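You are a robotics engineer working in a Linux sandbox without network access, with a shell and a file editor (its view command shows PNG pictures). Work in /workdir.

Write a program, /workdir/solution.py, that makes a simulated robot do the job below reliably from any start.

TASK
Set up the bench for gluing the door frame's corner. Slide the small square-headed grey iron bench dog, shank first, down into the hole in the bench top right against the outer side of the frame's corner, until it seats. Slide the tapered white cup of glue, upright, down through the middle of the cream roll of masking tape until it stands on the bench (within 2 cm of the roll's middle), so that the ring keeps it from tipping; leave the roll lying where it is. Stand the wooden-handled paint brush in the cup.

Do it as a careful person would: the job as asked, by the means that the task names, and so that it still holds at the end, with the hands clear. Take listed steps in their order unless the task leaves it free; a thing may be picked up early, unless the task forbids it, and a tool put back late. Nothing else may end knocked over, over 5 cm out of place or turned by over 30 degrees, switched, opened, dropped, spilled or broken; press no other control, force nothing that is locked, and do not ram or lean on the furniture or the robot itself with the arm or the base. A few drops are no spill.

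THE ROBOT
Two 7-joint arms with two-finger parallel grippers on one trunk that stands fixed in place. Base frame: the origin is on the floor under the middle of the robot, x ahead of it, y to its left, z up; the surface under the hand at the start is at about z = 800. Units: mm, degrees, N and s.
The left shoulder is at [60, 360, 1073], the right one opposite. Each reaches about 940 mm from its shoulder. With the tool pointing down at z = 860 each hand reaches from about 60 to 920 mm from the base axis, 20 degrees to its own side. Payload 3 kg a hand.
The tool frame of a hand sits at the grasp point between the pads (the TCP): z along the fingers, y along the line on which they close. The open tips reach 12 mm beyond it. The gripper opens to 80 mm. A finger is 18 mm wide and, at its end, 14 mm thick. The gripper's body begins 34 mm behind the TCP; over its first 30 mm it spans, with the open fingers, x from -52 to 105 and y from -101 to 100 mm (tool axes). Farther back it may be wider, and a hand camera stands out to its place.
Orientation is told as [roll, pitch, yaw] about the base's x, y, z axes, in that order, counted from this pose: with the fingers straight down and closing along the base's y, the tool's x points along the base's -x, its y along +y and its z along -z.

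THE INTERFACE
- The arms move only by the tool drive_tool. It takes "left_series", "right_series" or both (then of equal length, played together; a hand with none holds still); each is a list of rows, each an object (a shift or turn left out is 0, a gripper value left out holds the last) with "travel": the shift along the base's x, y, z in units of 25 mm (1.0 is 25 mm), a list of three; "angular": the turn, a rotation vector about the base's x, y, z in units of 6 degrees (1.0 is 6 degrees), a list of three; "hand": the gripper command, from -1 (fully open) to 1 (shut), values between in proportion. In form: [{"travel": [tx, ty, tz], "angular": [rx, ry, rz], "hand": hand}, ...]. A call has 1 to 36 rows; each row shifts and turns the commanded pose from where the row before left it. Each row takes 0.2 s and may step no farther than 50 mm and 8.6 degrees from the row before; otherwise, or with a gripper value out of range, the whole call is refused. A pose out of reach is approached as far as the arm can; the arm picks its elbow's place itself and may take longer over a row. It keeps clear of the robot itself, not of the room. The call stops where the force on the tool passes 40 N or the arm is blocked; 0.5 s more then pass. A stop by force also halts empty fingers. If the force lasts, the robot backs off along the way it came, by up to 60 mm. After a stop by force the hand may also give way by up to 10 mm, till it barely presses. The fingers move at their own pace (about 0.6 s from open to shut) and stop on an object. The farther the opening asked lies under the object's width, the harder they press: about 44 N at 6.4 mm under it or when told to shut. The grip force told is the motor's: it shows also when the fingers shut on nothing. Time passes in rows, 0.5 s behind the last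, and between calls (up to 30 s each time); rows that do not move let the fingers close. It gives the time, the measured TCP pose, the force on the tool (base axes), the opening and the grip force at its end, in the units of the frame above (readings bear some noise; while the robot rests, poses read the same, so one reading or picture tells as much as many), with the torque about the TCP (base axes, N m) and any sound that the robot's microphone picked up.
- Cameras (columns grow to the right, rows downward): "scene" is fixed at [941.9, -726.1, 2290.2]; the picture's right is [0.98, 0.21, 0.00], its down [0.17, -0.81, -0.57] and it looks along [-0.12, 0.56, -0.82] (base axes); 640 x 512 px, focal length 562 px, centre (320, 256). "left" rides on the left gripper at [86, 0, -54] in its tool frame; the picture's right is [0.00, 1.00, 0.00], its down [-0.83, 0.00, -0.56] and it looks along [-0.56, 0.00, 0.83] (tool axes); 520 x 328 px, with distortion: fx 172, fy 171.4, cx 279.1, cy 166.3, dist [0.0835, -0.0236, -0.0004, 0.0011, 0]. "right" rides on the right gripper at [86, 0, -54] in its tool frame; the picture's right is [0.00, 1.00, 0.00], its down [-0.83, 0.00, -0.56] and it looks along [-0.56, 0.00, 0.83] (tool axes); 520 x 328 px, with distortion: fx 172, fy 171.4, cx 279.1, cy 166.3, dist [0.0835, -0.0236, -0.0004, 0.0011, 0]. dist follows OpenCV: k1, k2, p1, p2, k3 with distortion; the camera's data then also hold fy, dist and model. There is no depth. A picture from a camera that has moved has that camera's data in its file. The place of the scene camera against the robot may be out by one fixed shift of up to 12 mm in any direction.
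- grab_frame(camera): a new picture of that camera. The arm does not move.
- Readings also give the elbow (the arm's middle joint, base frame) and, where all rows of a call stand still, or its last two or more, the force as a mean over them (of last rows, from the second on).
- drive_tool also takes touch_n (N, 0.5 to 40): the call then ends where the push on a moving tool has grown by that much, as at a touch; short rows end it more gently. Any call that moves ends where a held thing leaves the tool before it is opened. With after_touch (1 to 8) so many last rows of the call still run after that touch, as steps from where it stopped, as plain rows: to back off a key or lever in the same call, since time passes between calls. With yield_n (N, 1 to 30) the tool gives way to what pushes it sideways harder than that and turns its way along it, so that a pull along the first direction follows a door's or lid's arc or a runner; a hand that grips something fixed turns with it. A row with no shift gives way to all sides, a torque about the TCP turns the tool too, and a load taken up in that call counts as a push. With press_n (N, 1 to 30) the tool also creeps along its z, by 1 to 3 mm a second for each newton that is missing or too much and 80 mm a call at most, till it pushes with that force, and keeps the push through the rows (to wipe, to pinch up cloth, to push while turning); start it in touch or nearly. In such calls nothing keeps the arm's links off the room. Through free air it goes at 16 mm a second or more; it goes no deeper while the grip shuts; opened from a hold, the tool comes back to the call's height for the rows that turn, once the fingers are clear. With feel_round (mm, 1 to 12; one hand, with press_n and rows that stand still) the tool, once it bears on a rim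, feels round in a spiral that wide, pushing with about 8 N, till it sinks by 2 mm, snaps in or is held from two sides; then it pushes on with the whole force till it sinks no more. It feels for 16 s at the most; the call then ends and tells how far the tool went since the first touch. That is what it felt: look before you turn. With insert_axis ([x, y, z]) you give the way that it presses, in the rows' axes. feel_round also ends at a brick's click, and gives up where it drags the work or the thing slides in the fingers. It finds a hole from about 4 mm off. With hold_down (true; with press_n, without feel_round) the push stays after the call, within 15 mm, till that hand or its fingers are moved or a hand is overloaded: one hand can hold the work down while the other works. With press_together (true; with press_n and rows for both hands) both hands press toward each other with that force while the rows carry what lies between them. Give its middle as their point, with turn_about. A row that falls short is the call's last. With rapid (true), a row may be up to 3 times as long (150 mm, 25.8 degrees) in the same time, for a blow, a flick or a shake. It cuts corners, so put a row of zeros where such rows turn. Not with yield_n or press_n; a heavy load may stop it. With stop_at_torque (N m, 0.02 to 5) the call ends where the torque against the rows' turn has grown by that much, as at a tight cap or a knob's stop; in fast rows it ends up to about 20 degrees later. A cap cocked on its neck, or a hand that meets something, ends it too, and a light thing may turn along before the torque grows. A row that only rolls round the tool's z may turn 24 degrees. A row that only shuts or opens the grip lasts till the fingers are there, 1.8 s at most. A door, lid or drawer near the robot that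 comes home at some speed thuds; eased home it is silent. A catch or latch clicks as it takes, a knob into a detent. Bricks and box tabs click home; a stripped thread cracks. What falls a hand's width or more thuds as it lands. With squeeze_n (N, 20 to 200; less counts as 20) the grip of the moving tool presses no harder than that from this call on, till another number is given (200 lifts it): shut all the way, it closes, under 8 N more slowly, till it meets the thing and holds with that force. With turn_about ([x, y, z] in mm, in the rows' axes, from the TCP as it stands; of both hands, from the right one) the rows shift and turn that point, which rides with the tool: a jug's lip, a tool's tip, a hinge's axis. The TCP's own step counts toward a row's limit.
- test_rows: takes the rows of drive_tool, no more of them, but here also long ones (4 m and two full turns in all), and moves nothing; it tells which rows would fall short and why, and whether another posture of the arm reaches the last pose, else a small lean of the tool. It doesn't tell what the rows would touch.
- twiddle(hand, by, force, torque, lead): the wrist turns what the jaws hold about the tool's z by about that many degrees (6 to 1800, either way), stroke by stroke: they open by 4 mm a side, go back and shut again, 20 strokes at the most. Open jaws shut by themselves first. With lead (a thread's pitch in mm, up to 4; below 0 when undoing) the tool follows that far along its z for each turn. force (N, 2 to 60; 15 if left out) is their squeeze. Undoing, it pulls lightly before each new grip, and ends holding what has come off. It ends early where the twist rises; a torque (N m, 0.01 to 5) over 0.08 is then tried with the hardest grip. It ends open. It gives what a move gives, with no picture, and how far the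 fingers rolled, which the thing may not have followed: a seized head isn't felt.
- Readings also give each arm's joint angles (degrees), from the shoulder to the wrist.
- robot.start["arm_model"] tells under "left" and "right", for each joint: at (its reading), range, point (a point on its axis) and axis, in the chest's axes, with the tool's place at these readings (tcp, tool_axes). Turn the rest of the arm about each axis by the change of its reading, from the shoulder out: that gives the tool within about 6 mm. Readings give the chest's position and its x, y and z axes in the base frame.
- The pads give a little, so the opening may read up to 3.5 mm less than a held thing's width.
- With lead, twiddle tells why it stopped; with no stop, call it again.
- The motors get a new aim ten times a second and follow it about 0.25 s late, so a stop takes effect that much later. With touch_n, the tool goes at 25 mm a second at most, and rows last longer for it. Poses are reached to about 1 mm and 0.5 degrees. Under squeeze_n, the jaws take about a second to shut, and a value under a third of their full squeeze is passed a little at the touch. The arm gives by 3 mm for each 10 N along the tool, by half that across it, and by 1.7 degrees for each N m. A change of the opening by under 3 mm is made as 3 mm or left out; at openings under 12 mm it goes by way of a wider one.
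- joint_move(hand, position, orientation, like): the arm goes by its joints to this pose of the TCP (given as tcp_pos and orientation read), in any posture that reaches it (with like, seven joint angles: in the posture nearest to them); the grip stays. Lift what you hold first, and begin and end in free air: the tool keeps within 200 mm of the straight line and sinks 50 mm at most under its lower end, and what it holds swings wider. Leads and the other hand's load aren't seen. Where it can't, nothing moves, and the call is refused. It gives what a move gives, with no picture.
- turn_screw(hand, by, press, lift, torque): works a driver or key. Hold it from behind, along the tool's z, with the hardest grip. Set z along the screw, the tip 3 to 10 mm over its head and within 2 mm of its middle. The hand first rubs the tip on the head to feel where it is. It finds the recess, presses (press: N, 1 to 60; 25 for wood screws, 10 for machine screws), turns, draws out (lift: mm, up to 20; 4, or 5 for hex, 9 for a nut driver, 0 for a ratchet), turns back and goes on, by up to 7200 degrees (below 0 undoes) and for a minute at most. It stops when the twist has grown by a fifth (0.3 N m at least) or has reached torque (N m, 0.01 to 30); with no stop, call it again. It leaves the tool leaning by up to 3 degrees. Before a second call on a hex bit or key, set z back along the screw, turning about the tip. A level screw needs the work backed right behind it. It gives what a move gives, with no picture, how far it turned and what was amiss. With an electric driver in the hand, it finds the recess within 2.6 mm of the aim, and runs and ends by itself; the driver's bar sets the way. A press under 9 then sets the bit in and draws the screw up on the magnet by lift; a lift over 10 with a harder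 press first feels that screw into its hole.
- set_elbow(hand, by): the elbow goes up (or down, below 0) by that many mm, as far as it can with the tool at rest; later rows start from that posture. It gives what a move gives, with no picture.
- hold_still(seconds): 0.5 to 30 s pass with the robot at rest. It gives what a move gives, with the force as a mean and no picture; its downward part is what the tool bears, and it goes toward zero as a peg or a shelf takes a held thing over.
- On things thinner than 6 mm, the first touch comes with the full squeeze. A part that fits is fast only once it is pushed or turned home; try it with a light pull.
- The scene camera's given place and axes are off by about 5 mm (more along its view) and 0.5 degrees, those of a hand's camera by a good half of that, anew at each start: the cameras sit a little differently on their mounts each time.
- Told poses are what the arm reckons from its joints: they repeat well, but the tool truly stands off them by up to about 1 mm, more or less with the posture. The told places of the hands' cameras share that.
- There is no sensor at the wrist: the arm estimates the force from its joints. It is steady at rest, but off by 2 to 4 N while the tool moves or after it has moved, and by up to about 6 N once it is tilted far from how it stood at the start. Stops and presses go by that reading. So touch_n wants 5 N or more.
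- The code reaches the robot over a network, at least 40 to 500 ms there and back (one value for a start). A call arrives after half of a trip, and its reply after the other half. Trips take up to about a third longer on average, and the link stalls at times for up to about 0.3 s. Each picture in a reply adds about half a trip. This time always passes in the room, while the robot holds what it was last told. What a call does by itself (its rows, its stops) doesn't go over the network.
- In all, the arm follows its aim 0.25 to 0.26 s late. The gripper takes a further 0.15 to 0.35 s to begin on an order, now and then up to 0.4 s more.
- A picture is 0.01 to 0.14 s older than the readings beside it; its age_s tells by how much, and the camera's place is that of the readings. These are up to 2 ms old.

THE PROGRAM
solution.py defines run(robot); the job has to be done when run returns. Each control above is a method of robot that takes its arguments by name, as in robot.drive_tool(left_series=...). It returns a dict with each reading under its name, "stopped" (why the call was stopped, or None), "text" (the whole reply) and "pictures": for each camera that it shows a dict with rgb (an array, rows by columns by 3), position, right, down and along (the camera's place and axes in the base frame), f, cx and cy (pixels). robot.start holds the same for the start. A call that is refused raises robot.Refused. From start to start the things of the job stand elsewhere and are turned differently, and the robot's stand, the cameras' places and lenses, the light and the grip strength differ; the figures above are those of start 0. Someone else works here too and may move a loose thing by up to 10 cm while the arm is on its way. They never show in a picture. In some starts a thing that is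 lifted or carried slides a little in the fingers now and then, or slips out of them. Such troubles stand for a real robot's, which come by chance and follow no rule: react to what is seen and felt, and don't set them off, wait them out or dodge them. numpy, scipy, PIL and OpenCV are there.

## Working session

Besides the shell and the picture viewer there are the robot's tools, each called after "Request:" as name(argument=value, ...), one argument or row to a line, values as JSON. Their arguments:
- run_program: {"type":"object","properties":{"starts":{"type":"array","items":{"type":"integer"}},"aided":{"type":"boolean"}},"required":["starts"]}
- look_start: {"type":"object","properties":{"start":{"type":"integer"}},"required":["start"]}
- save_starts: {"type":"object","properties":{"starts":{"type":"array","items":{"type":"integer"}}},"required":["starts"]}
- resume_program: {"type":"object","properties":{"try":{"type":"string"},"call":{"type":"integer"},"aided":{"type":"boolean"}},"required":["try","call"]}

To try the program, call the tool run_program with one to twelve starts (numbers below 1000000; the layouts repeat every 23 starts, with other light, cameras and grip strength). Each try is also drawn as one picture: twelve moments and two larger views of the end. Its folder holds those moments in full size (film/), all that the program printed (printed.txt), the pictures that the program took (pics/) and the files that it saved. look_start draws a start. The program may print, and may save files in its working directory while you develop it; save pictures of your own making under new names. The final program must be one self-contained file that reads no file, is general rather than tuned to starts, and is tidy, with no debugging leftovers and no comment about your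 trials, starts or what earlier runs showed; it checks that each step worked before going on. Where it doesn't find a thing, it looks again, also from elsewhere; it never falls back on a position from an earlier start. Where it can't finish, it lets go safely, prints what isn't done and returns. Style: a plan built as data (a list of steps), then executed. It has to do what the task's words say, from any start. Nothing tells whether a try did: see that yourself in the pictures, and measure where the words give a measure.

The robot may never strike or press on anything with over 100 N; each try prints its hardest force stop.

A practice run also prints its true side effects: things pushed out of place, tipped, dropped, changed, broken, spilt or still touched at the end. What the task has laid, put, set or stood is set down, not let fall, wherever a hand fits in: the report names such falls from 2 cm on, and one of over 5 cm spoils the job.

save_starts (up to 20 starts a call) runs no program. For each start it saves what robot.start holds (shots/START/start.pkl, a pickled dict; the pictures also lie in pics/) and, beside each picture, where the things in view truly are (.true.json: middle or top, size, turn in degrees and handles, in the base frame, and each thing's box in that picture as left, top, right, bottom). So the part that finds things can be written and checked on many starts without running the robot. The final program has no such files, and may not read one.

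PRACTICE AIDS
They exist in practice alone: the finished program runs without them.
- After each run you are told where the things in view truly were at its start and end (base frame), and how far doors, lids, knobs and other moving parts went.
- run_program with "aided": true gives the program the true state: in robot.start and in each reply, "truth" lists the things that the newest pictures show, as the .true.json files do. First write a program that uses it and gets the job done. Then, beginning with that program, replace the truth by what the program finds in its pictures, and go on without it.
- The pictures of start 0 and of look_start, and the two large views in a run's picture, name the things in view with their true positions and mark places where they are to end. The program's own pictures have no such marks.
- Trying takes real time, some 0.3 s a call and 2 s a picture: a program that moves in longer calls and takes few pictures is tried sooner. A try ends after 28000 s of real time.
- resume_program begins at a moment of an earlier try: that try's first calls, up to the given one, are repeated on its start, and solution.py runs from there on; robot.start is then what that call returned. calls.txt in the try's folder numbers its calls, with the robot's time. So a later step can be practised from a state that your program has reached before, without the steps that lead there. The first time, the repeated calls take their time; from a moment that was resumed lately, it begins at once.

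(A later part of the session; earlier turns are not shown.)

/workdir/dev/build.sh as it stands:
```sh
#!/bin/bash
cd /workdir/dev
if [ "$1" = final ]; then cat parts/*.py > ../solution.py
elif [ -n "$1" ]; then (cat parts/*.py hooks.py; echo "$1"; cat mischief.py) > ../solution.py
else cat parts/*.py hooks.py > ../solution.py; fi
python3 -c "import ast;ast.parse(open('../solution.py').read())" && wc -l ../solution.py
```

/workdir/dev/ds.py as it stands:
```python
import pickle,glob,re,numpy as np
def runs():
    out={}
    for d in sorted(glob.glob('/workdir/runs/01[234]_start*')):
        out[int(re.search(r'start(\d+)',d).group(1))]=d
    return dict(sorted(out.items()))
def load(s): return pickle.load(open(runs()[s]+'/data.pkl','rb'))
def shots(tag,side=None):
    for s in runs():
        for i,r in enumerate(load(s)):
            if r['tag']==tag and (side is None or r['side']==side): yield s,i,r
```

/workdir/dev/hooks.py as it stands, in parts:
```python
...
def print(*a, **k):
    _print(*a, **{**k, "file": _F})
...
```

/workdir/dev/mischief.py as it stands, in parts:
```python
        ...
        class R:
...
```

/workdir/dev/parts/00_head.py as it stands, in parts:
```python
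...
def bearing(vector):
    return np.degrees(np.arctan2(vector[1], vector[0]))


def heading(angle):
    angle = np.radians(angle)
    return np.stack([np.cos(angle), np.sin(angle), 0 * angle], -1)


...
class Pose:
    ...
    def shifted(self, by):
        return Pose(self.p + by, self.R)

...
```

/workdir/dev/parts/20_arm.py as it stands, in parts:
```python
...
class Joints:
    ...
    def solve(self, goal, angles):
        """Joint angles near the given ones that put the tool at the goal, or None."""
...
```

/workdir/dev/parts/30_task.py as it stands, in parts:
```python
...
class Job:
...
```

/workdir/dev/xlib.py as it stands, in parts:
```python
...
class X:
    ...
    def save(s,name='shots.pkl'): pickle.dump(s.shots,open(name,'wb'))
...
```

```bash
cd /workdir/dev; ./build.sh final; cat lg.sh; cat hooks.py; cat mischief.py; cat live.py | head -40
```

```text
1439 ../solution.py
#!/bin/bash
# usage: lg.sh RUNPREFIX [egrep pattern]
for d in /workdir/runs/$1*; do echo "== $(basename $d)"; grep -E "${2:-DROP|STOP|: |None|leaning|True|feel_round}" $d/log.txt | grep -v "the commanded pose\|: dropped" | sed 's/stopped in row/row/; s/(right hand): //; s/(left hand): //' | cut -c1-${3:-110}; done


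# ======== development hooks
import pickle as _pk, time as _tm, traceback as _tb
np.set_printoptions(precision=1, suppress=True, linewidth=200)
_LOG = []; _T = {}; _J = []
_NAMES = {"bench dog": "iron bench dog", "cup": "glue cup", "tape roll": "masking tape", "brush": "paint brush", "frame": "dog hole", "water pot": "brush water pot"}
def _truth():
    for o in _J[0].left.readings.get("truth") or []: _T[o["name"]] = o
def _t(name):
    _truth(); o = _T.get(_NAMES.get(name, name))
    return None if o is None else np.array(o.get("centre", o.get("top")), float)
def _say(*a): print(file=_F, *(f"[{_J[0].left.readings['time_s']:.0f}]", *a), flush=True)
_F = open("log.txt", "w"); _print = print
def print(*a, **k):
    _print(*a, **{**k, "file": _F})
def _say0(*a): print(f"[{_J[0].left.readings['time_s']:.0f}]", *a)
def _sh(shape): return next((k for k, v in globals().items() if v is shape), shape.name)
def _desc(s):
    if s is None: return "None"
    t = _t(s.shape.name); m = s.pose.p if s.shape is CORNER else s.pose([39, 0, 0]) if s.shape is BRUSH else s.middle
    return f"{_sh(s.shape)} {m[:2]} yaw {s.yaw:.0f} sup {s.support:.2f}" + ("" if t is None else f" err {m[:2] - t[:2]}")
def _wrap(cls, name, after=None, before=None):
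    f = getattr(cls, name)
    def g(self, *a, **k):
        if before: before(self, *a, **k)
        t0 = _tm.process_time(); r = f(self, *a, **k)
        if after: after(self, r, _tm.process_time() - t0, *a, **k)
        return r
    setattr(cls, name, g)
_vi = View.__init__
def _vinit(self, picture, *a):
    _vi(self, picture, *a); self.pic = dict(picture)
View.__init__ = _vinit
def _looked(arm, v, dt):
    import sys
    _truth(); tags = [f.name for f in _tb.extract_stack() if f.name not in ("g", "_looked", "<listcomp>")][-3:]
    _LOG.append(dict(pic=v.pic, side=arm.side, tag="/".join(tags), p=v.tool.p, R=v.tool.R, w=arm.opening, truth=dict(_T), err=arm.mount_error.copy(), t=arm.readings["time_s"], things={k: (_sh(s.shape), s.pose.p, s.pose.R) for k, s in _J[0].bench.things.items()}))
_wrap(Arm, "look", _looked)
_wrap(Job, "__init__", lambda j, *a: _J.append(j))
_wrap(Job, "calibrate", lambda j, r, dt, arm, *a: _say("cal", arm.side, _desc(r), arm.mount_error))
_wrap(Job, "confirm", lambda j, r, dt, g: _say("confirm", _desc(r), f"#{len(_LOG) - 1}"))
_wrap(Job, "find_dog", lambda j, r, dt: r.shape is LEANING_DOG and _say("leaning", _desc(r), f"tilt {r.tilt:.0f}"))
_wrap(Job, "find_brush", lambda j, r, dt: abs(r.tilt) > 0.01 and _say("leaning", _desc(r), f"tilt {r.tilt:.1f} z {r.pose([39, 0, 8.5])[2]:.1f}"))
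_wrap(Job, "survey", lambda j, r, dt: _say("survey", "; ".join(f"{_sh(s.shape)}{s.middle[:2].round()}{s.support:.2f}" + ("" if _t(k) is None or k == "frame" else f"/{norm(s.middle[:2] - _t(k)[:2]):.0f}") for k, s in j.bench.things.items())))
PLAN[1].act = Job.survey
def _tr(b, r, dt, *a):
    _say("plan", None if r is None else f"{r.arm.side} grip {(GRIPS[r.thing.shape] + SHIFTING_GRIPS.get(r.thing.shape, [])).index(r.grip)} yaw {r.thing.yaw:.0f} swing {r.swing:.0f} tip {r.target.tip:.0f} to {r.target.point} q {r.angles.round()}", f"{dt:.1f}s")
_wrap(Bench, "best_transfer", _tr)
def _held(tr):
    t = _t(tr.thing.shape.name)
    if t is None: return ""
    b = tr.thing.shape.block; pose = tr.arm.pose @ tr.grip.tool.inverse()
    return f"held err {pose([39, 0, 8.5] if tr.thing.shape is BRUSH else np.r_[np.add(b.low, b.high), b.top] / 2) - t} tilt {_T[_NAMES[tr.thing.shape.name]].get('tilt')}"
_wrap(Job, "pick_up", lambda j, r, dt, tr: _say("picked", f"w {tr.arm.opening:.1f} f {tr.arm.read('grip_force'):.0f} sup {tr.thing.support:.2f}", _held(tr), f"#{len(_LOG) - 1}"))
_wrap(Job, "carry", lambda j, r, dt, tr: _say("carried", _held(tr), tr.arm.read("joint angles").round()))
_wrap(Job, "regard_load", lambda j, r, dt, tr, v: _say("regarded", _held(tr), f"#{len(_LOG) - 1}"))
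_wrap(Job, "lower", lambda j, r, dt, tr, s: _say("lowered", f"dz {tr.arm.pose.p[2] - tr.place.p[2]:.1f}", tr.arm.read("ft_force"), _held(tr)))
_wrap(Arm, "sees_all_at_rest", lambda a, r, dt: _say("at rest", r))
def _drove(arm, r, dt, rows, **o):
    if "feel_round" in o: _say("feel_round", arm.pose.p)
    elif r and "as much as" not in r: _say("STOP", arm.pose.p, r[:70])
_wrap(Arm, "drive", _drove)
for _s in PLAN[2:5]:
    if _s.is_done:
        def _mk(f):
            def g(job):
                r = f(job); _say(f.__name__, r, f"#{len(_LOG) - 1}"); return r
            return g
        _s.is_done = _mk(_s.is_done)
_run = run
def run(robot):
    try: _run(robot)
    finally:
        _truth(); _pk.dump(_LOG, open("data.pkl", "wb"))
        for n in ("iron bench dog", "glue cup", "paint brush"):
            if n in _T: print(n, _T[n]["centre"], "tilt", _T[n]["tilt"], end="; ")
        _F.flush()

# ======== deliberate drops, for exercising the recoveries
_rng = np.random.default_rng(); _left = dict(DROPS)
_carry = Job.carry
def _bad_carry(self, tr):
    name = tr.thing.shape.name
    if _left.get(name, 0) > 0 and (tr.thing.shape is DOG or name != "bench dog" or _rng.random() < 0.15):
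        _left[name] -= 1
        if "ONTO" in globals():
            roll = self.bench.things["tape roll"].pose.p; arm = tr.arm; tr.target = Target(roll, (0, 0, 0), tip=-tr.thing.tilt); best = None
            for k in range(60):
                tr.swing = _rng.uniform(-90, 90); end = (130 * X, -62 * X)[int(_rng.random() < 0.3)]; out = (tr.turned(1) @ -end); out /= norm(out)
                tr.target = Target(roll + (turn(_rng.uniform(-60, 60) * Z) @ out) * 62 + 0 * Z, end, tip=-tr.thing.tilt)
                g = self.bench.gap(tr.goal(BRUSH.block.points() * (1, 1, 0)) + 50 * Z, "brush")
                if g > 2 and self.bench.gap(tr.place.shifted(35 * Z)(hand_points(50)), "brush") > 5 and arm.joints.strain_along(self.bench.route(tr) + [tr.place], tr.angles) < 1.5: break
            self.holding.trail = self.bench.route(tr); arm.move(*self.holding.trail, tr.place.shifted(32 * Z), speed=110, spin=35)
            arm.grip(50); arm.drive([{}] * 5); _truth(); o = _T[_NAMES[name]]; _say("DROP", name, k, o["centre"], "tilt", o["tilt"], "yaw", o["yaw"])
            raise Setback("dropped")
        self.holding.trail = self.bench.route(tr)
        rows = tr.arm.rows(self.holding.trail, 110, 35); n = min(int(_rng.integers(*ROWS)), len(rows) - 1)
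        rows = [dict(r) for r in (rows + [{}] * 3)[:n + 3]]
        if name == "bench dog":
            twist = heading(_rng.uniform(0, 360)) * _rng.uniform(*TWIST) / 6 / (n + 1)
            for r in rows[:n + 1]: r["angular"] = (np.array(r.get("angular", [0, 0, 0])) + twist * min(1, 0.5 / (norm(twist) + 1e-9))).tolist()
        rows[n]["hand"] = -0.5
        tr.arm.drive(rows); tr.arm.drive([{}] * 5); _truth(); o = _T[_NAMES[name]]
        _say("DROP", name, "row", n, o["centre"], "tilt", o["tilt"], "yaw", o["yaw"])
        raise Setback("dropped")
    return _carry(self, tr)
Job.carry = _bad_carry

# ======== resuming with the knowledge of an earlier run
if "RESUME" in globals():
    _D = _pk.load(open(f"/workdir/runs/{RESUME[0]}/data.pkl", "rb"))
    _S0 = _pk.load(open(f"/workdir/shots/{int(RESUME[0].split('start')[1]) % 23}/start.pkl", "rb"))
    _init = Job.__init__
    def _resumed(self, robot):
        class R:
            start = _S0
            def __getattr__(s, k): return getattr(robot, k)
        _init(self, R()); self.left.readings.update(robot.hold_still(seconds=0.5))
        for r in _D[:RESUME[1] + 1]: getattr(self, r["side"]).mount_error = r["err"]
        for k, (sh, p, R_) in _D[RESUME[1]]["things"].items():
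            if sh in globals(): self.bench.note(Sighting(globals()[sh], Pose(p, R_)))
    Job.__init__ = _resumed
    del PLAN[:RESUME[2]]
    if len(RESUME) > 3: del PLAN[RESUME[3] - RESUME[2]:-1]
if "CUT" in globals(): del PLAN[CUT[0]:CUT[1]]
import pickle,glob,re
def recs(pat='01[56]_*'):
    for d in sorted(glob.glob('/workdir/runs/'+pat)):
        for i,r in enumerate(pickle.load(open(d+'/data.pkl','rb'))): yield d.split('/')[-1],i,r
```

Request:
run_program(
  starts=[60,61,62,63],
)

```text
start 60: the program ran to its end; ended at 303 s after 197 calls; force stops 0; side effects: none; picture: runs/028_start60/film.png
truly, at the start (base frame, mm): iron bench dog middle [533.0, -229.0, 837.0], turned -54.0 degrees; dog hole top [648.0, -30.0, 760.0], turned -90.0 degrees; glue cup middle [505.0, 170.0, 838.0], turned 73.0 degrees; bench end top [1130.0, 600.0, 800.0], turned -90.0 degrees; paint brush middle [483.0, 417.0, 808.0], turned 29.0 degrees; tape measure middle [587.0, -390.0, 833.0], turned -90.0 degrees
truly, at the end (base frame, mm): iron bench dog middle [648.0, -31.0, 797.0], turned -91.0 degrees; dog hole top [648.0, -30.0, 760.0], turned -90.0 degrees; glue cup middle [859.0, 387.0, 838.0], turned 77.0 degrees; bench end top [1130.0, 600.0, 800.0], turned -90.0 degrees; paint brush middle [846.0, 416.0, 907.0], turned -64.0 degrees; packing block middle [350.0, 750.0, 820.0], turned -90.0 degrees; packing block middle [500.0, 750.0, 820.0], turned -90.0 degrees; tape measure middle [587.0, -390.0, 833.0], turned -90.0 degrees
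Done: the dog is seated, the cup stands in the roll and the brush in the cup.

start 61: the program ran to its end; ended at 303 s after 195 calls; force stops 0; side effects: none; picture: runs/028_start61/film.png
truly, at the start (base frame, mm): iron bench dog middle [535.0, -256.0, 837.0], turned 30.0 degrees; dog hole top [648.0, -130.0, 760.0], turned -90.0 degrees; glue cup middle [387.0, 96.0, 838.0], turned 97.0 degrees; bench end top [1130.0, 500.0, 800.0], turned -90.0 degrees; paint brush middle [606.0, 337.0, 808.0], turned -82.0 degrees
truly, at the end (base frame, mm): iron bench dog middle [647.0, -130.0, 797.0], turned 0.0 degrees; dog hole top [648.0, -130.0, 760.0], turned -90.0 degrees; glue cup middle [810.0, 422.0, 838.0], turned 97.0 degrees; bench end top [1130.0, 500.0, 800.0], turned -90.0 degrees; paint brush middle [799.0, 392.0, 908.0], turned 72.0 degrees; packing block middle [350.0, 650.0, 820.0], turned -90.0 degrees; packing block middle [500.0, 650.0, 820.0], turned -90.0 degrees; tape measure middle [587.0, -490.0, 833.0], turned -90.0 degrees
seat the bench dog in the hole: the right hand was stopped in row 7 (right hand): the held thing left the tool; the commanded pose is now the measured one
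Done: the dog is seated, the cup stands in the roll and the brush in the cup.

start 62: the program ran to its end; ended at 470 s after 290 calls; force stops 0; side effects: none; picture: runs/028_start62/film.png
truly, at the start (base frame, mm): iron bench dog middle [469.0, -231.0, 837.0], turned -45.0 degrees; dog hole top [598.0, -80.0, 760.0], turned -90.0 degrees; glue cup middle [550.0, 154.0, 838.0], turned -68.0 degrees; bench end top [1080.0, 550.0, 800.0], turned -90.0 degrees; paint brush middle [480.0, 447.0, 808.0], turned 116.0 degrees; masking tape middle [693.0, 303.0, 812.0], turned -90.0 degrees; packing block middle [450.0, 700.0, 820.0], turned -90.0 degrees
truly, at the end (base frame, mm): iron bench dog middle [599.0, -81.0, 797.0], turned 1.0 degrees; dog hole top [598.0, -80.0, 760.0], turned -90.0 degrees; glue cup middle [693.0, 302.0, 838.0], turned -70.0 degrees; bench end top [1080.0, 550.0, 800.0], turned -90.0 degrees; paint brush middle [679.0, 330.0, 908.0], turned -64.0 degrees; packing block middle [450.0, 700.0, 820.0], turned -90.0 degrees; packing block middle [300.0, 700.0, 820.0], turned -90.0 degrees; tape measure middle [537.0, -440.0, 833.0], turned -90.0 degrees
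seat the bench dog in the hole: the right hand was stopped in row 7 (right hand): the held thing left the tool; the commanded pose is now the measured one
seat the bench dog in the hole: the hand met something on its way down to the bench dog
seat the bench dog in the hole: the hand met something on its way down to the bench dog
seat the bench dog in the hole: the right hand was stopped in row 23 (right hand): the held thing left the tool; the commanded pose is now the measured one
seat the bench dog in the hole: the right hand was stopped in row 4 (right hand): the held thing left the tool; the commanded pose is now the measured one
Done: the dog is seated, the cup stands in the roll and the brush in the cup.

start 63: the program ran to its end; ended at 455 s after 284 calls; force stops 0; side effects: none; picture: runs/028_start63/film.png
truly, at the start (base frame, mm): iron bench dog middle [526.0, -299.0, 837.0], turned 176.0 degrees; dog hole top [648.0, -130.0, 760.0], turned -90.0 degrees; glue cup middle [573.0, 83.0, 838.0], turned 128.0 degrees; bench end top [1130.0, 500.0, 800.0], turned -90.0 degrees; paint brush middle [611.0, 279.0, 808.0], turned 85.0 degrees; masking tape middle [728.0, 313.0, 812.0], turned -90.0 degrees; tape measure middle [587.0, -490.0, 833.0], turned -90.0 degrees
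truly, at the end (base frame, mm): iron bench dog middle [649.0, -130.0, 797.0], turned -90.0 degrees; dog hole top [648.0, -130.0, 760.0], turned -90.0 degrees; glue cup middle [729.0, 313.0, 838.0], turned 129.0 degrees; bench end top [1130.0, 500.0, 800.0], turned -90.0 degrees; paint brush middle [731.0, 345.0, 908.0], turned -95.0 degrees; packing block middle [350.0, 650.0, 820.0], turned -90.0 degrees; packing block middle [500.0, 650.0, 820.0], turned -90.0 degrees; tape measure middle [587.0, -490.0, 833.0], turned -90.0 degrees
seat the bench dog in the hole: the right hand was stopped in row 16 (right hand): the held thing left the tool; the commanded pose is now the measured one
seat the bench dog in the hole: the bench dog has moved
seat the bench dog in the hole: the right hand was stopped in row 17 (right hand): the held thing left the tool; the commanded pose is now the measured one
seat the bench dog in the hole: the right hand was stopped in row 11 (right hand): the held thing left the tool; the commanded pose is now the measured one
Done: the dog is seated, the cup stands in the roll and the brush in the cup.
```

View /workdir/runs/028_start62/film.png

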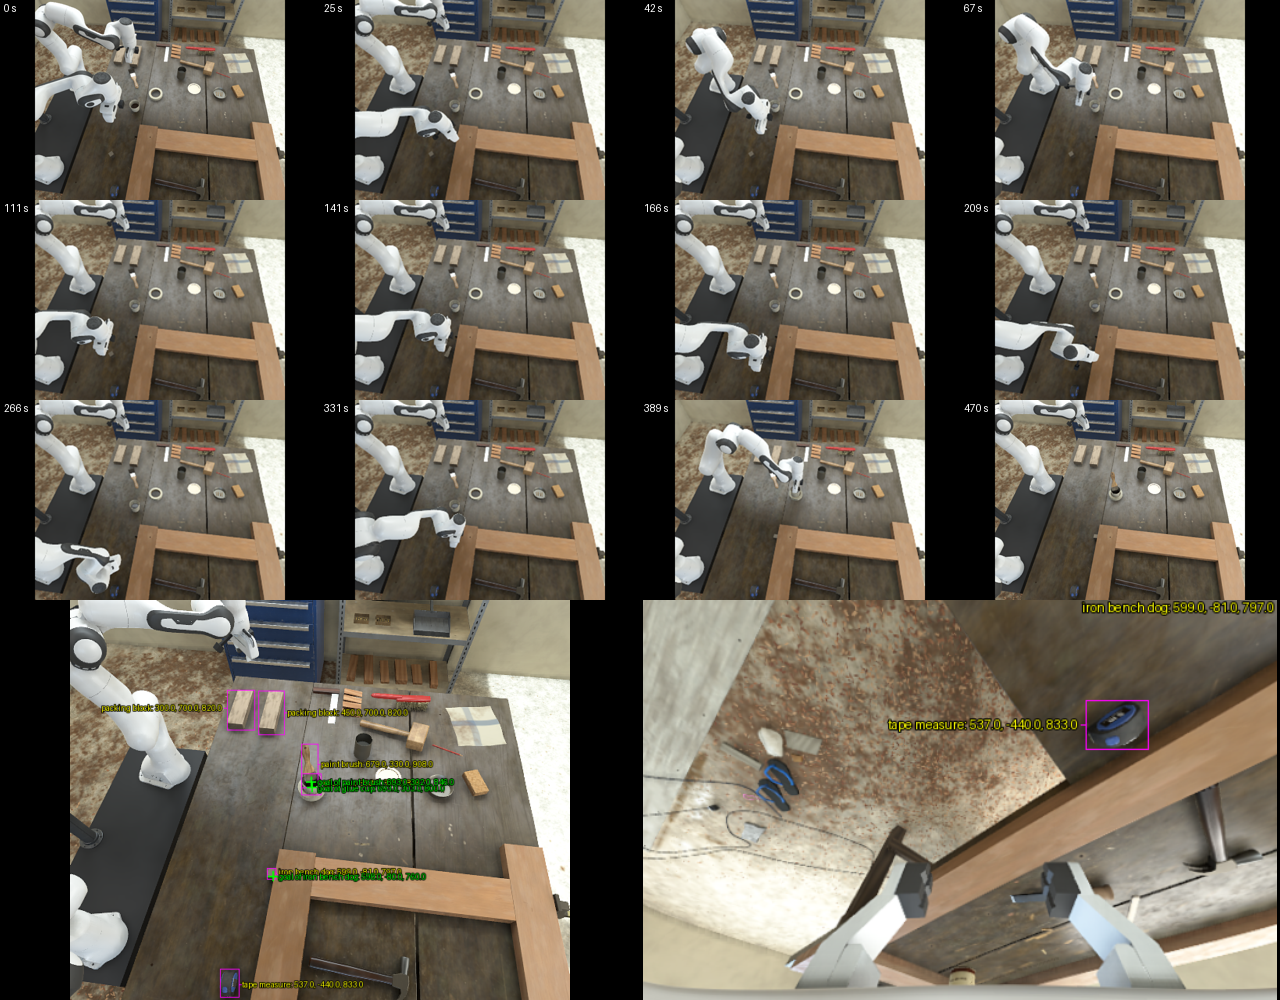

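```bash
cd /workdir/runs/028_start62; ls; ls pics | head -80 | tr '\n' ' '; sed -n 60,150p calls.txt | cut -c1-170
```

```text
calls.txt
film
film.png
pics
printed.txt
solution.py
000_left.json 000_left.png 000_right.json 000_right.png 000_scene.json 000_scene.png 005_right.json 005_right.png 011_right.json 011_right.png 017_right.json 017_right.png 023_right.json 023_right.png 033_left.json 033_left.png 039_left.json 039_left.png 045_left.json 045_left.png 051_left.json 051_left.png 055_left.json 055_left.png 058_left.json 058_left.png 068_right.json 068_right.png 072_right.json 072_right.png 078_right.json 078_right.png 082_right.json 082_right.png 089_right.json 089_right.png 101_right.json 101_right.png 105_right.json 105_right.png 112_right.json 112_right.png 121_right.json 121_right.png 125_right.json 125_right.png 132_right.json 132_right.png 141_right.json 141_right.png 145_right.json 145_right.png 152_right.json 152_right.png 165_right.json 165_right.png 169_right.json 169_right.png 172_right.json 172_right.png 179_right.json 179_right.png 195_right.json 195_right.png 198_right.json 198_right.png 202_right.json 202_right.png 213_right.json 213_right.png 216_right.json 216_right.png 221_right.json 221_right.png 236_right.json 236_right.png 241_right.json 241_right.png 250_left.json 250_left.png 60 103.6 s drive_tool
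61 105.2 s joint_move
62 106.5 s drive_tool
63 107.6 s hold_still
64 107.8 s grab_frame
65 111.5 s drive_tool
66 112.6 s hold_still
67 112.8 s grab_frame
68 116.0 s drive_tool
69 118.0 s joint_move
70 119.6 s drive_tool
71 120.7 s drive_tool
72 121.8 s hold_still
73 122.0 s grab_frame
74 123.0 s drive_tool
75 125.7 s drive_tool
76 127.5 s drive_tool
77 129.4 s drive_tool
78 130.8 s drive_tool
79 132.5 s drive_tool
80 133.5 s drive_tool
81 135.2 s drive_tool
82 136.3 s hold_still
83 136.5 s grab_frame
84 140.8 s drive_tool
85 141.9 s hold_still
86 142.1 s grab_frame
87 145.7 s drive_tool
88 148.9 s joint_move
89 150.6 s drive_tool
90 151.4 s drive_tool
91 152.6 s hold_still
92 152.8 s grab_frame
93 153.8 s drive_tool
94 157.2 s drive_tool
95 158.7 s drive_tool
96 160.0 s drive_tool
97 162.9 s joint_move
98 164.3 s drive_tool
99 165.4 s hold_still
100 165.6 s grab_frame
101 169.5 s drive_tool
102 170.6 s hold_still
103 170.7 s grab_frame
104 174.3 s drive_tool
105 177.5 s joint_move
106 179.1 s drive_tool
107 180.0 s drive_tool
108 181.1 s hold_still
109 181.3 s grab_frame
110 182.3 s drive_tool
111 185.9 s drive_tool
112 187.3 s drive_tool
113 188.8 s drive_tool
114 191.7 s joint_move
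115 193.2 s drive_tool
116 194.3 s hold_still
117 194.5 s grab_frame
118 198.4 s drive_tool
119 199.5 s hold_still
120 199.7 s grab_frame
121 203.4 s drive_tool
122 206.6 s joint_move
123 208.2 s drive_tool
124 209.1 s drive_tool
125 210.2 s hold_still
126 210.3 s grab_frame
127 211.4 s drive_tool
128 215.0 s drive_tool
129 217.0 s drive_tool
130 222.2 s drive_tool
131 223.6 s drive_tool
132 225.1 s drive_tool
133 226.3 s drive_tool
134 227.6 s drive_tool
135 229.9 s joint_move
136 231.4 s drive_tool
137 232.5 s hold_still
138 232.7 s grab_frame
139 235.7 s drive_tool
140 236.9 s hold_still
141 237.0 s grab_frame
142 240.5 s drive_tool
143 241.7 s hold_still
144 241.8 s grab_frame
145 246.2 s drive_tool
146 248.1 s joint_move
147 250.0 s drive_tool
148 250.8 s drive_tool
149 252.0 s hold_still
150 252.1 s grab_frame
```

```bash
cd /workdir/runs/028_start62/pics; python3 -c "
from PIL import Image
n=['101','105','112','121','125','132','141','145','152']
im=Image.new('RGB',(520*3,328*3))
for i,k in enumerate(n): im.paste(Image.open(k+'_right.png'),(520*(i%3),328*(i//3)))
im.save('/workdir/dev/a.png')"
```

```text
(no output)
```

View /workdir/dev/a.png

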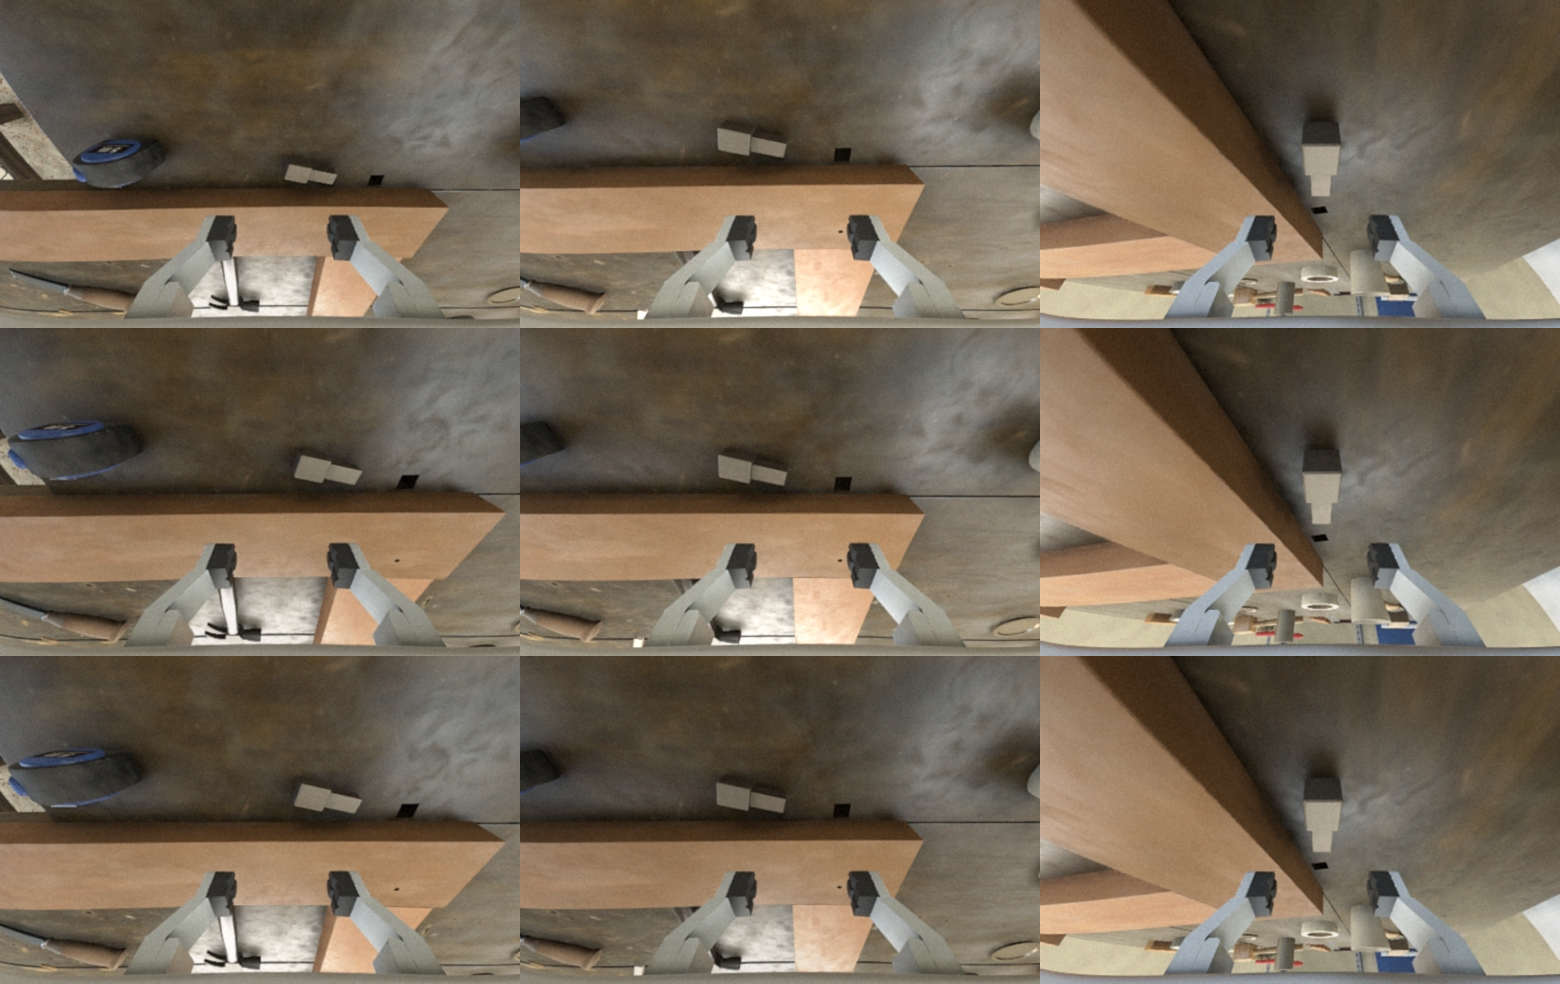

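```bash
cd /workdir/runs; grep -h "confirm BRUSH" 02[0-6]*/log.txt | sed 's/.*sup //' | cut -c1-4 | sort | uniq -c | tr '\n' ';'; echo; cat 027_start0/log.txt | cut -c1-170 | tail -42
```

```text
      1 0.71;      1 0.76;      2 0.79;      1 0.82;      1 0.83;      1 0.85;      1 0.86;      1 0.88;      1 0.91;      1 0.92;      1 0.93;      1 0.94;      1 0.95;      1 0.98;      4 0.99;
[370] cup_stands True #13
[381] confirm None #15
[390] leaning BRUSH [669.3 409.9] yaw -47 sup 0.78 err [ 1.3 -1.1] tilt -6.1 z 818.1
[390] plan left grip 2 yaw -47 swing -60 tip 96 to [780.  302.4 807. ] q [ -9.  28.   1. 123.  34.  23. -86.] 1.6s
[412] picked w 22.8 f 44 sup 0.84 held err [ 0.5 -0.3  0.2] tilt 6 #19
[421] DROP brush 9 [624.0, 300.0, 818.0] tilt 8 yaw -8.0
stand the brush in the cup: dropped
[425] brush_stands False #19
[435] cup_stands True #21
[455] confirm None #25
[464] leaning BRUSH [625.2 299.3] yaw -8 sup 0.82 err [ 1.2 -0.7] tilt -5.9 z 817.2
[464] plan left grip 1 yaw -8 swing 90 tip 96 to [779.7 302.6 807. ] q [  -1.   22.    6.  138.   -9.   10. -176.] 0.8s
[489] picked w 23.0 f 44 sup 0.94 held err [ 0.8 -1.  -0.9] tilt 9 #29
[496] DROP brush 0 [693.0, 172.0, 818.0] tilt 8 yaw 53.0
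stand the brush in the cup: dropped
[501] brush_stands False #29
[513] cup_stands True #31
[522] confirm BRUSH [696.8 171.2] yaw 50 sup 0.64 err [ 3.8 -0.8] #33
[522] plan left grip 0 yaw 50 swing 30 tip 90 to [779.6 302.1 807. ] q [ 15.  37.   6. 106. -32.  36. -83.] 0.2s
[543] picked w 22.8 f 44 sup 0.72 held err [ 1.7  0.2 -9.9] tilt 8 #35
[544] STOP [670.8 126.8 842.8] stopped in row 4 (left hand): the held thing left the tool; the comman
stand the brush in the cup: the left hand was stopped in row 4 (left hand): the held thing left the tool; the commanded pose is now the measured one
[549] brush_stands False #35
[561] cup_stands True #37
[571] confirm BRUSH [699.3 169.4] yaw 49 sup 0.65 err [ 4.3 -1.6] #39
[571] plan left grip 0 yaw 49 swing 30 tip 90 to [779.8 302.3 807. ] q [ 15.  38.   6. 106. -32.  36. -84.] 0.2s
[591] picked w 23.0 f 43 sup 0.68 held err [ 1.5  0.2 -9.4] tilt 7 #41
[599] DROP brush 0 [628.0, 258.0, 818.0] tilt 6 yaw 23.0
stand the brush in the cup: dropped
[604] brush_stands False #41
[616] cup_stands True #43
[628] confirm BRUSH [630.2 254.7] yaw 20 sup 0.61 err [ 2.2 -3.3] #45
[628] plan left grip 0 yaw 20 swing 60 tip 90 to [779.8 302.4 807. ] q [   9.   24.    1.  133.  -39.   13. -113.] 0.3s
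[648] picked w 22.8 f 44 sup 0.70 held err [ 1.9 -1.3 -9.5] tilt 6 #47
[656] carried held err [-1.8 -8.4 -3.4] tilt 84 [ -15.   53.    5.   58.   64.  102. -116.]
[658] regarded held err [ 1.  -1.7 -0.8] tilt 84 #48
[668] lowered dz -0.4 [ 0.1 -2.6 -0.3] held err [ 0.3 -3.5 -0.4] tilt 89
[680] at rest True
stand the brush in the cup: the left hand fell short of its goal
[699] brush_stands True #53
Done: the dog is seated, the cup stands in the roll and the brush in the cup.
iron bench dog [599.0, -80.0, 797.0] tilt 0; glue cup [778.0, 303.0, 838.0] tilt 0; paint brush [784.0, 334.0, 908.0] tilt 111; 
```

```bash
cd /workdir/dev; cat plantest2.py; cat lib.py; cat plantest.py
```

```text
from lib import *
import pickle,sys,collections
np.set_printoptions(precision=0,suppress=True,linewidth=200)
class Rb: pass
rng=np.random.default_rng(int(sys.argv[2])); kind=sys.argv[1]; N=int(sys.argv[3]); cnt=collections.Counter(); bad=[]
class Shifted(Exception): pass
def fake(tr,shape): cnt['shift' if tr.target.tip==0 else 'right']+=1; cnt[f"g{(GRIPS[tr.thing.shape]+SHIFTING_GRIPS.get(tr.thing.shape,[])).index(tr.grip)}"]+=1
for s in ds.runs():
    rb=Rb(); rb.start=pickle.load(open(f'../shots/{s%23}/start.pkl','rb')); job=Job(rb); D=ds.load(s); t0=D[5]['truth']; t=D[-1]['truth']; b=job.bench; job.shift=fake
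    hole=on_bench(*T(D[-1],'dog hole')[:2]); b.note(Sighting(CORNER,hole))
    def P(o,back=0): return on_bench(*o['centre'][:2],o['yaw'])@Pose(-back*X,np.eye(3))
    d0=P(t0['iron bench dog']).p; b.note(Sighting(CUP,on_bench(*t['glue cup']['centre'][:2]))); roll=b.note(Sighting(ROLL,P(t['masking tape']))); br=b.note(Sighting(BRUSH,P(t['paint brush'],39)))
    b.note(Sighting(POT,hole.shifted([292,600,0]))); b.note(blue_thing(V(D[0]))); k=0
    while k<N:
        p=d0+rng.uniform()*(hole.p-d0)+np.r_[rng.normal(size=2)*35,0]
        if kind=='lean': th=Sighting(LEANING_DOG,hole@against_frame(rng.uniform(-25,25),rng.uniform(15,65)).shifted((p-hole.p)*Y))
        elif kind=='brush':
            b.note(Sighting(SEATED_DOG,hole)); b.note(Sighting(CUP,roll.pose)); p=br.pose.p+rng.uniform(0,.8)*(roll.pose.p-br.pose.p)+np.r_[rng.normal(size=2)*35,0]; th=Sighting(BRUSH,on_bench(*p[:2],br.yaw+rng.normal()*45))
        else: th=Sighting({'lie':LYING_DOG,'down':UPTURNED_DOG,'up':DOG}[kind],on_bench(*p[:2],rng.uniform(0,360)))
        if kind!='lean' and b.gap(th.pose(th.shape.block.points()),th.shape.name)<0: continue
        k+=1; b.note(th)
        try:
            if kind=='up': cnt['direct']+=bool(job.make_way(th,[Target(hole.p-40*Z,square_with=0,approach=-18*X)]))
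            elif kind=='brush': cnt['direct']+=bool(job.make_way(th,[Target(roll.pose.p+7*Z,BRUSH_TIP,tip=90)]))
            else: job.right_dog(th)
        except Setback: cnt['NONE']+=1; bad.append(f"{s%23}:{(th.middle-(roll.pose.p if kind=='brush' else hole.p))[:2]}y{th.yaw:.0f}t{th.tilt:.0f}")
print(kind,dict(sorted(cnt.items())),' '.join(bad[:10]))
import os,time
_d=os.path.dirname(os.path.abspath(__file__))
exec(''.join(open(f'{_d}/parts/{n}').read() for n in sorted(os.listdir(_d+'/parts')) if n.endswith('.py')))
import ds
from geo import mont,save
def V(r,err=None): return View(r['pic'],np.zeros(6) if err is None else err,Pose(r['p'],r['R']),r['w'])
def draw(view,items,k=1):
    im=cv2.resize((view.colour*(0.6+0.4*view.clear[...,None])).astype(np.uint8),None,fx=k,fy=k,interpolation=cv2.INTER_CUBIC)
    for shape,pose in items:
        for u,v in view.pixels(pose(np.concatenate([o.points for o in shape.seen_from(pose.inverse()(view.camera.p))]))): cv2.circle(im,(int((u+.5)*k),int((v+.5)*k)),0 if k<2 else 1,(0,255,0),-1)
    return im
def T(r,n):
    o=r['truth'][n]; return np.array(o.get('centre',o.get('top')),float)
from lib import *
import pickle,sys
np.set_printoptions(precision=0,suppress=True,linewidth=200)
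class Rb: pass
for s in ds.runs():
    rb=Rb(); rb.start=pickle.load(open(f'../shots/{s%23}/start.pkl','rb')); job=Job(rb); D=ds.load(s); t0=D[5]['truth']; t=D[-1]['truth']; b=job.bench
    hole=on_bench(*T(D[-1],'dog hole')[:2]); b.note(Sighting(CORNER,hole))
    def P(o,back=0): return on_bench(*o['centre'][:2],o['yaw'])@Pose(-back*X,np.eye(3))
    dog=b.note(Sighting(DOG,P(t0['iron bench dog']))); cup=b.note(Sighting(CUP,on_bench(*t['glue cup']['centre'][:2]))); roll=b.note(Sighting(ROLL,P(t['masking tape']))); br=b.note(Sighting(BRUSH,P(t['paint brush'],39)))
    b.note(Sighting(POT,hole.shifted([292,600,0]))); b.note(blue_thing(V(D[0])))
    def go(th,tg,grips=None):
        t=time.time(); grips=grips or GRIPS[th.shape]; r=b.best_transfer(th,grips,tg,job.arms_for(th)); dt=time.time()-t
        if r is None: print(f'   {th.shape.name} NONE {dt:.1f}s',end=''); return
        ro=b.route(r); st=r.arm.joints.strain_along(ro+[r.place],r.angles)
        print(f'   {th.shape.name[-5:]} {r.arm.side[0]} g{grips.index(r.grip)} y{bearing(r.pick.R@-X):.0f} sw{r.swing:.0f} st{r.arm.joints.strain(r.angles):.1f}/{st:.1f} h{max(p.p[2] for p in ro)-r.pick.p[2]:.0f} {dt:.1f}s',end=''); return r
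    print(s%23,end='')
    go(dog,[Target(hole.p-40*Z,square_with=0,approach=-18*X)]); b.note(Sighting(SEATED_DOG,hole))
    go(cup,[Target(roll.pose.p)]); b.note(Sighting(CUP,roll.pose))
    if not go(br,[Target(roll.pose.p+7*Z,BRUSH_TIP,tip=90)]): go(br,b.free_spots(br,(0,0,0),0,50),GRIPS[BRUSH]+SHIFTING_GRIPS[BRUSH])
    print()
```

```bash
cd /workdir/dev; cat > t24.py <<'E'
from lib import *
import pickle
np.set_printoptions(precision=0,suppress=True,linewidth=200)
D=pickle.load(open('../runs/027_start0/data.pkl','rb'))
class Rb: pass
rb=Rb(); rb.start=pickle.load(open('../shots/0/start.pkl','rb')); job=Job(rb); J=job.left.joints
print(J.low,J.high)
r=D[49]; p=Pose(r['p'],r['R']); print(r['tag'],p.p,(p.R@Z)*100)
back=-heading(bearing(p.R@Z)); q=np.array([-15.,53,5,58,64,102,-116])
for d in (0*X,25*back+15*Z,55*back+60*Z, 55*back+200*Z):
    q2=J.solve(p.shifted(d),q); print(p.shifted(d).p,q2)
E
python3 t24.py; tail -22 ../runs/027_start0/calls.txt
```

```text
[-164.  -99. -164.    6. -164.  -33. -209.] [164.  99. 164. 174. 164. 179. 119.]
stand_brush/lay_against_rim/sees_all_at_rest [786. 353. 949.] [-17. -99.   3.]
[786. 353. 949.] None
[791. 377. 964.] None
[ 796.  407. 1009.] None
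[ 796.  407. 1149.] None
373 669.7 s drive_tool
374 671.1 s drive_tool
375 675.3 s drive_tool
376 676.7 s hold_still
377 677.0 s grab_frame
378 678.6 s hold_still
379 678.9 s grab_frame
380 680.5 s hold_still
381 680.8 s grab_frame
382 682.2 s drive_tool
383 684.8 s drive_tool
384 687.4 s drive_tool
385 691.9 s joint_move
386 693.6 s drive_tool
387 695.0 s hold_still
388 695.4 s grab_frame
389 697.9 s drive_tool
390 699.2 s hold_still
391 699.6 s grab_frame
392 701.4 s drive_tool
393 704.4 s joint_move
394 706.4 s drive_tool
```

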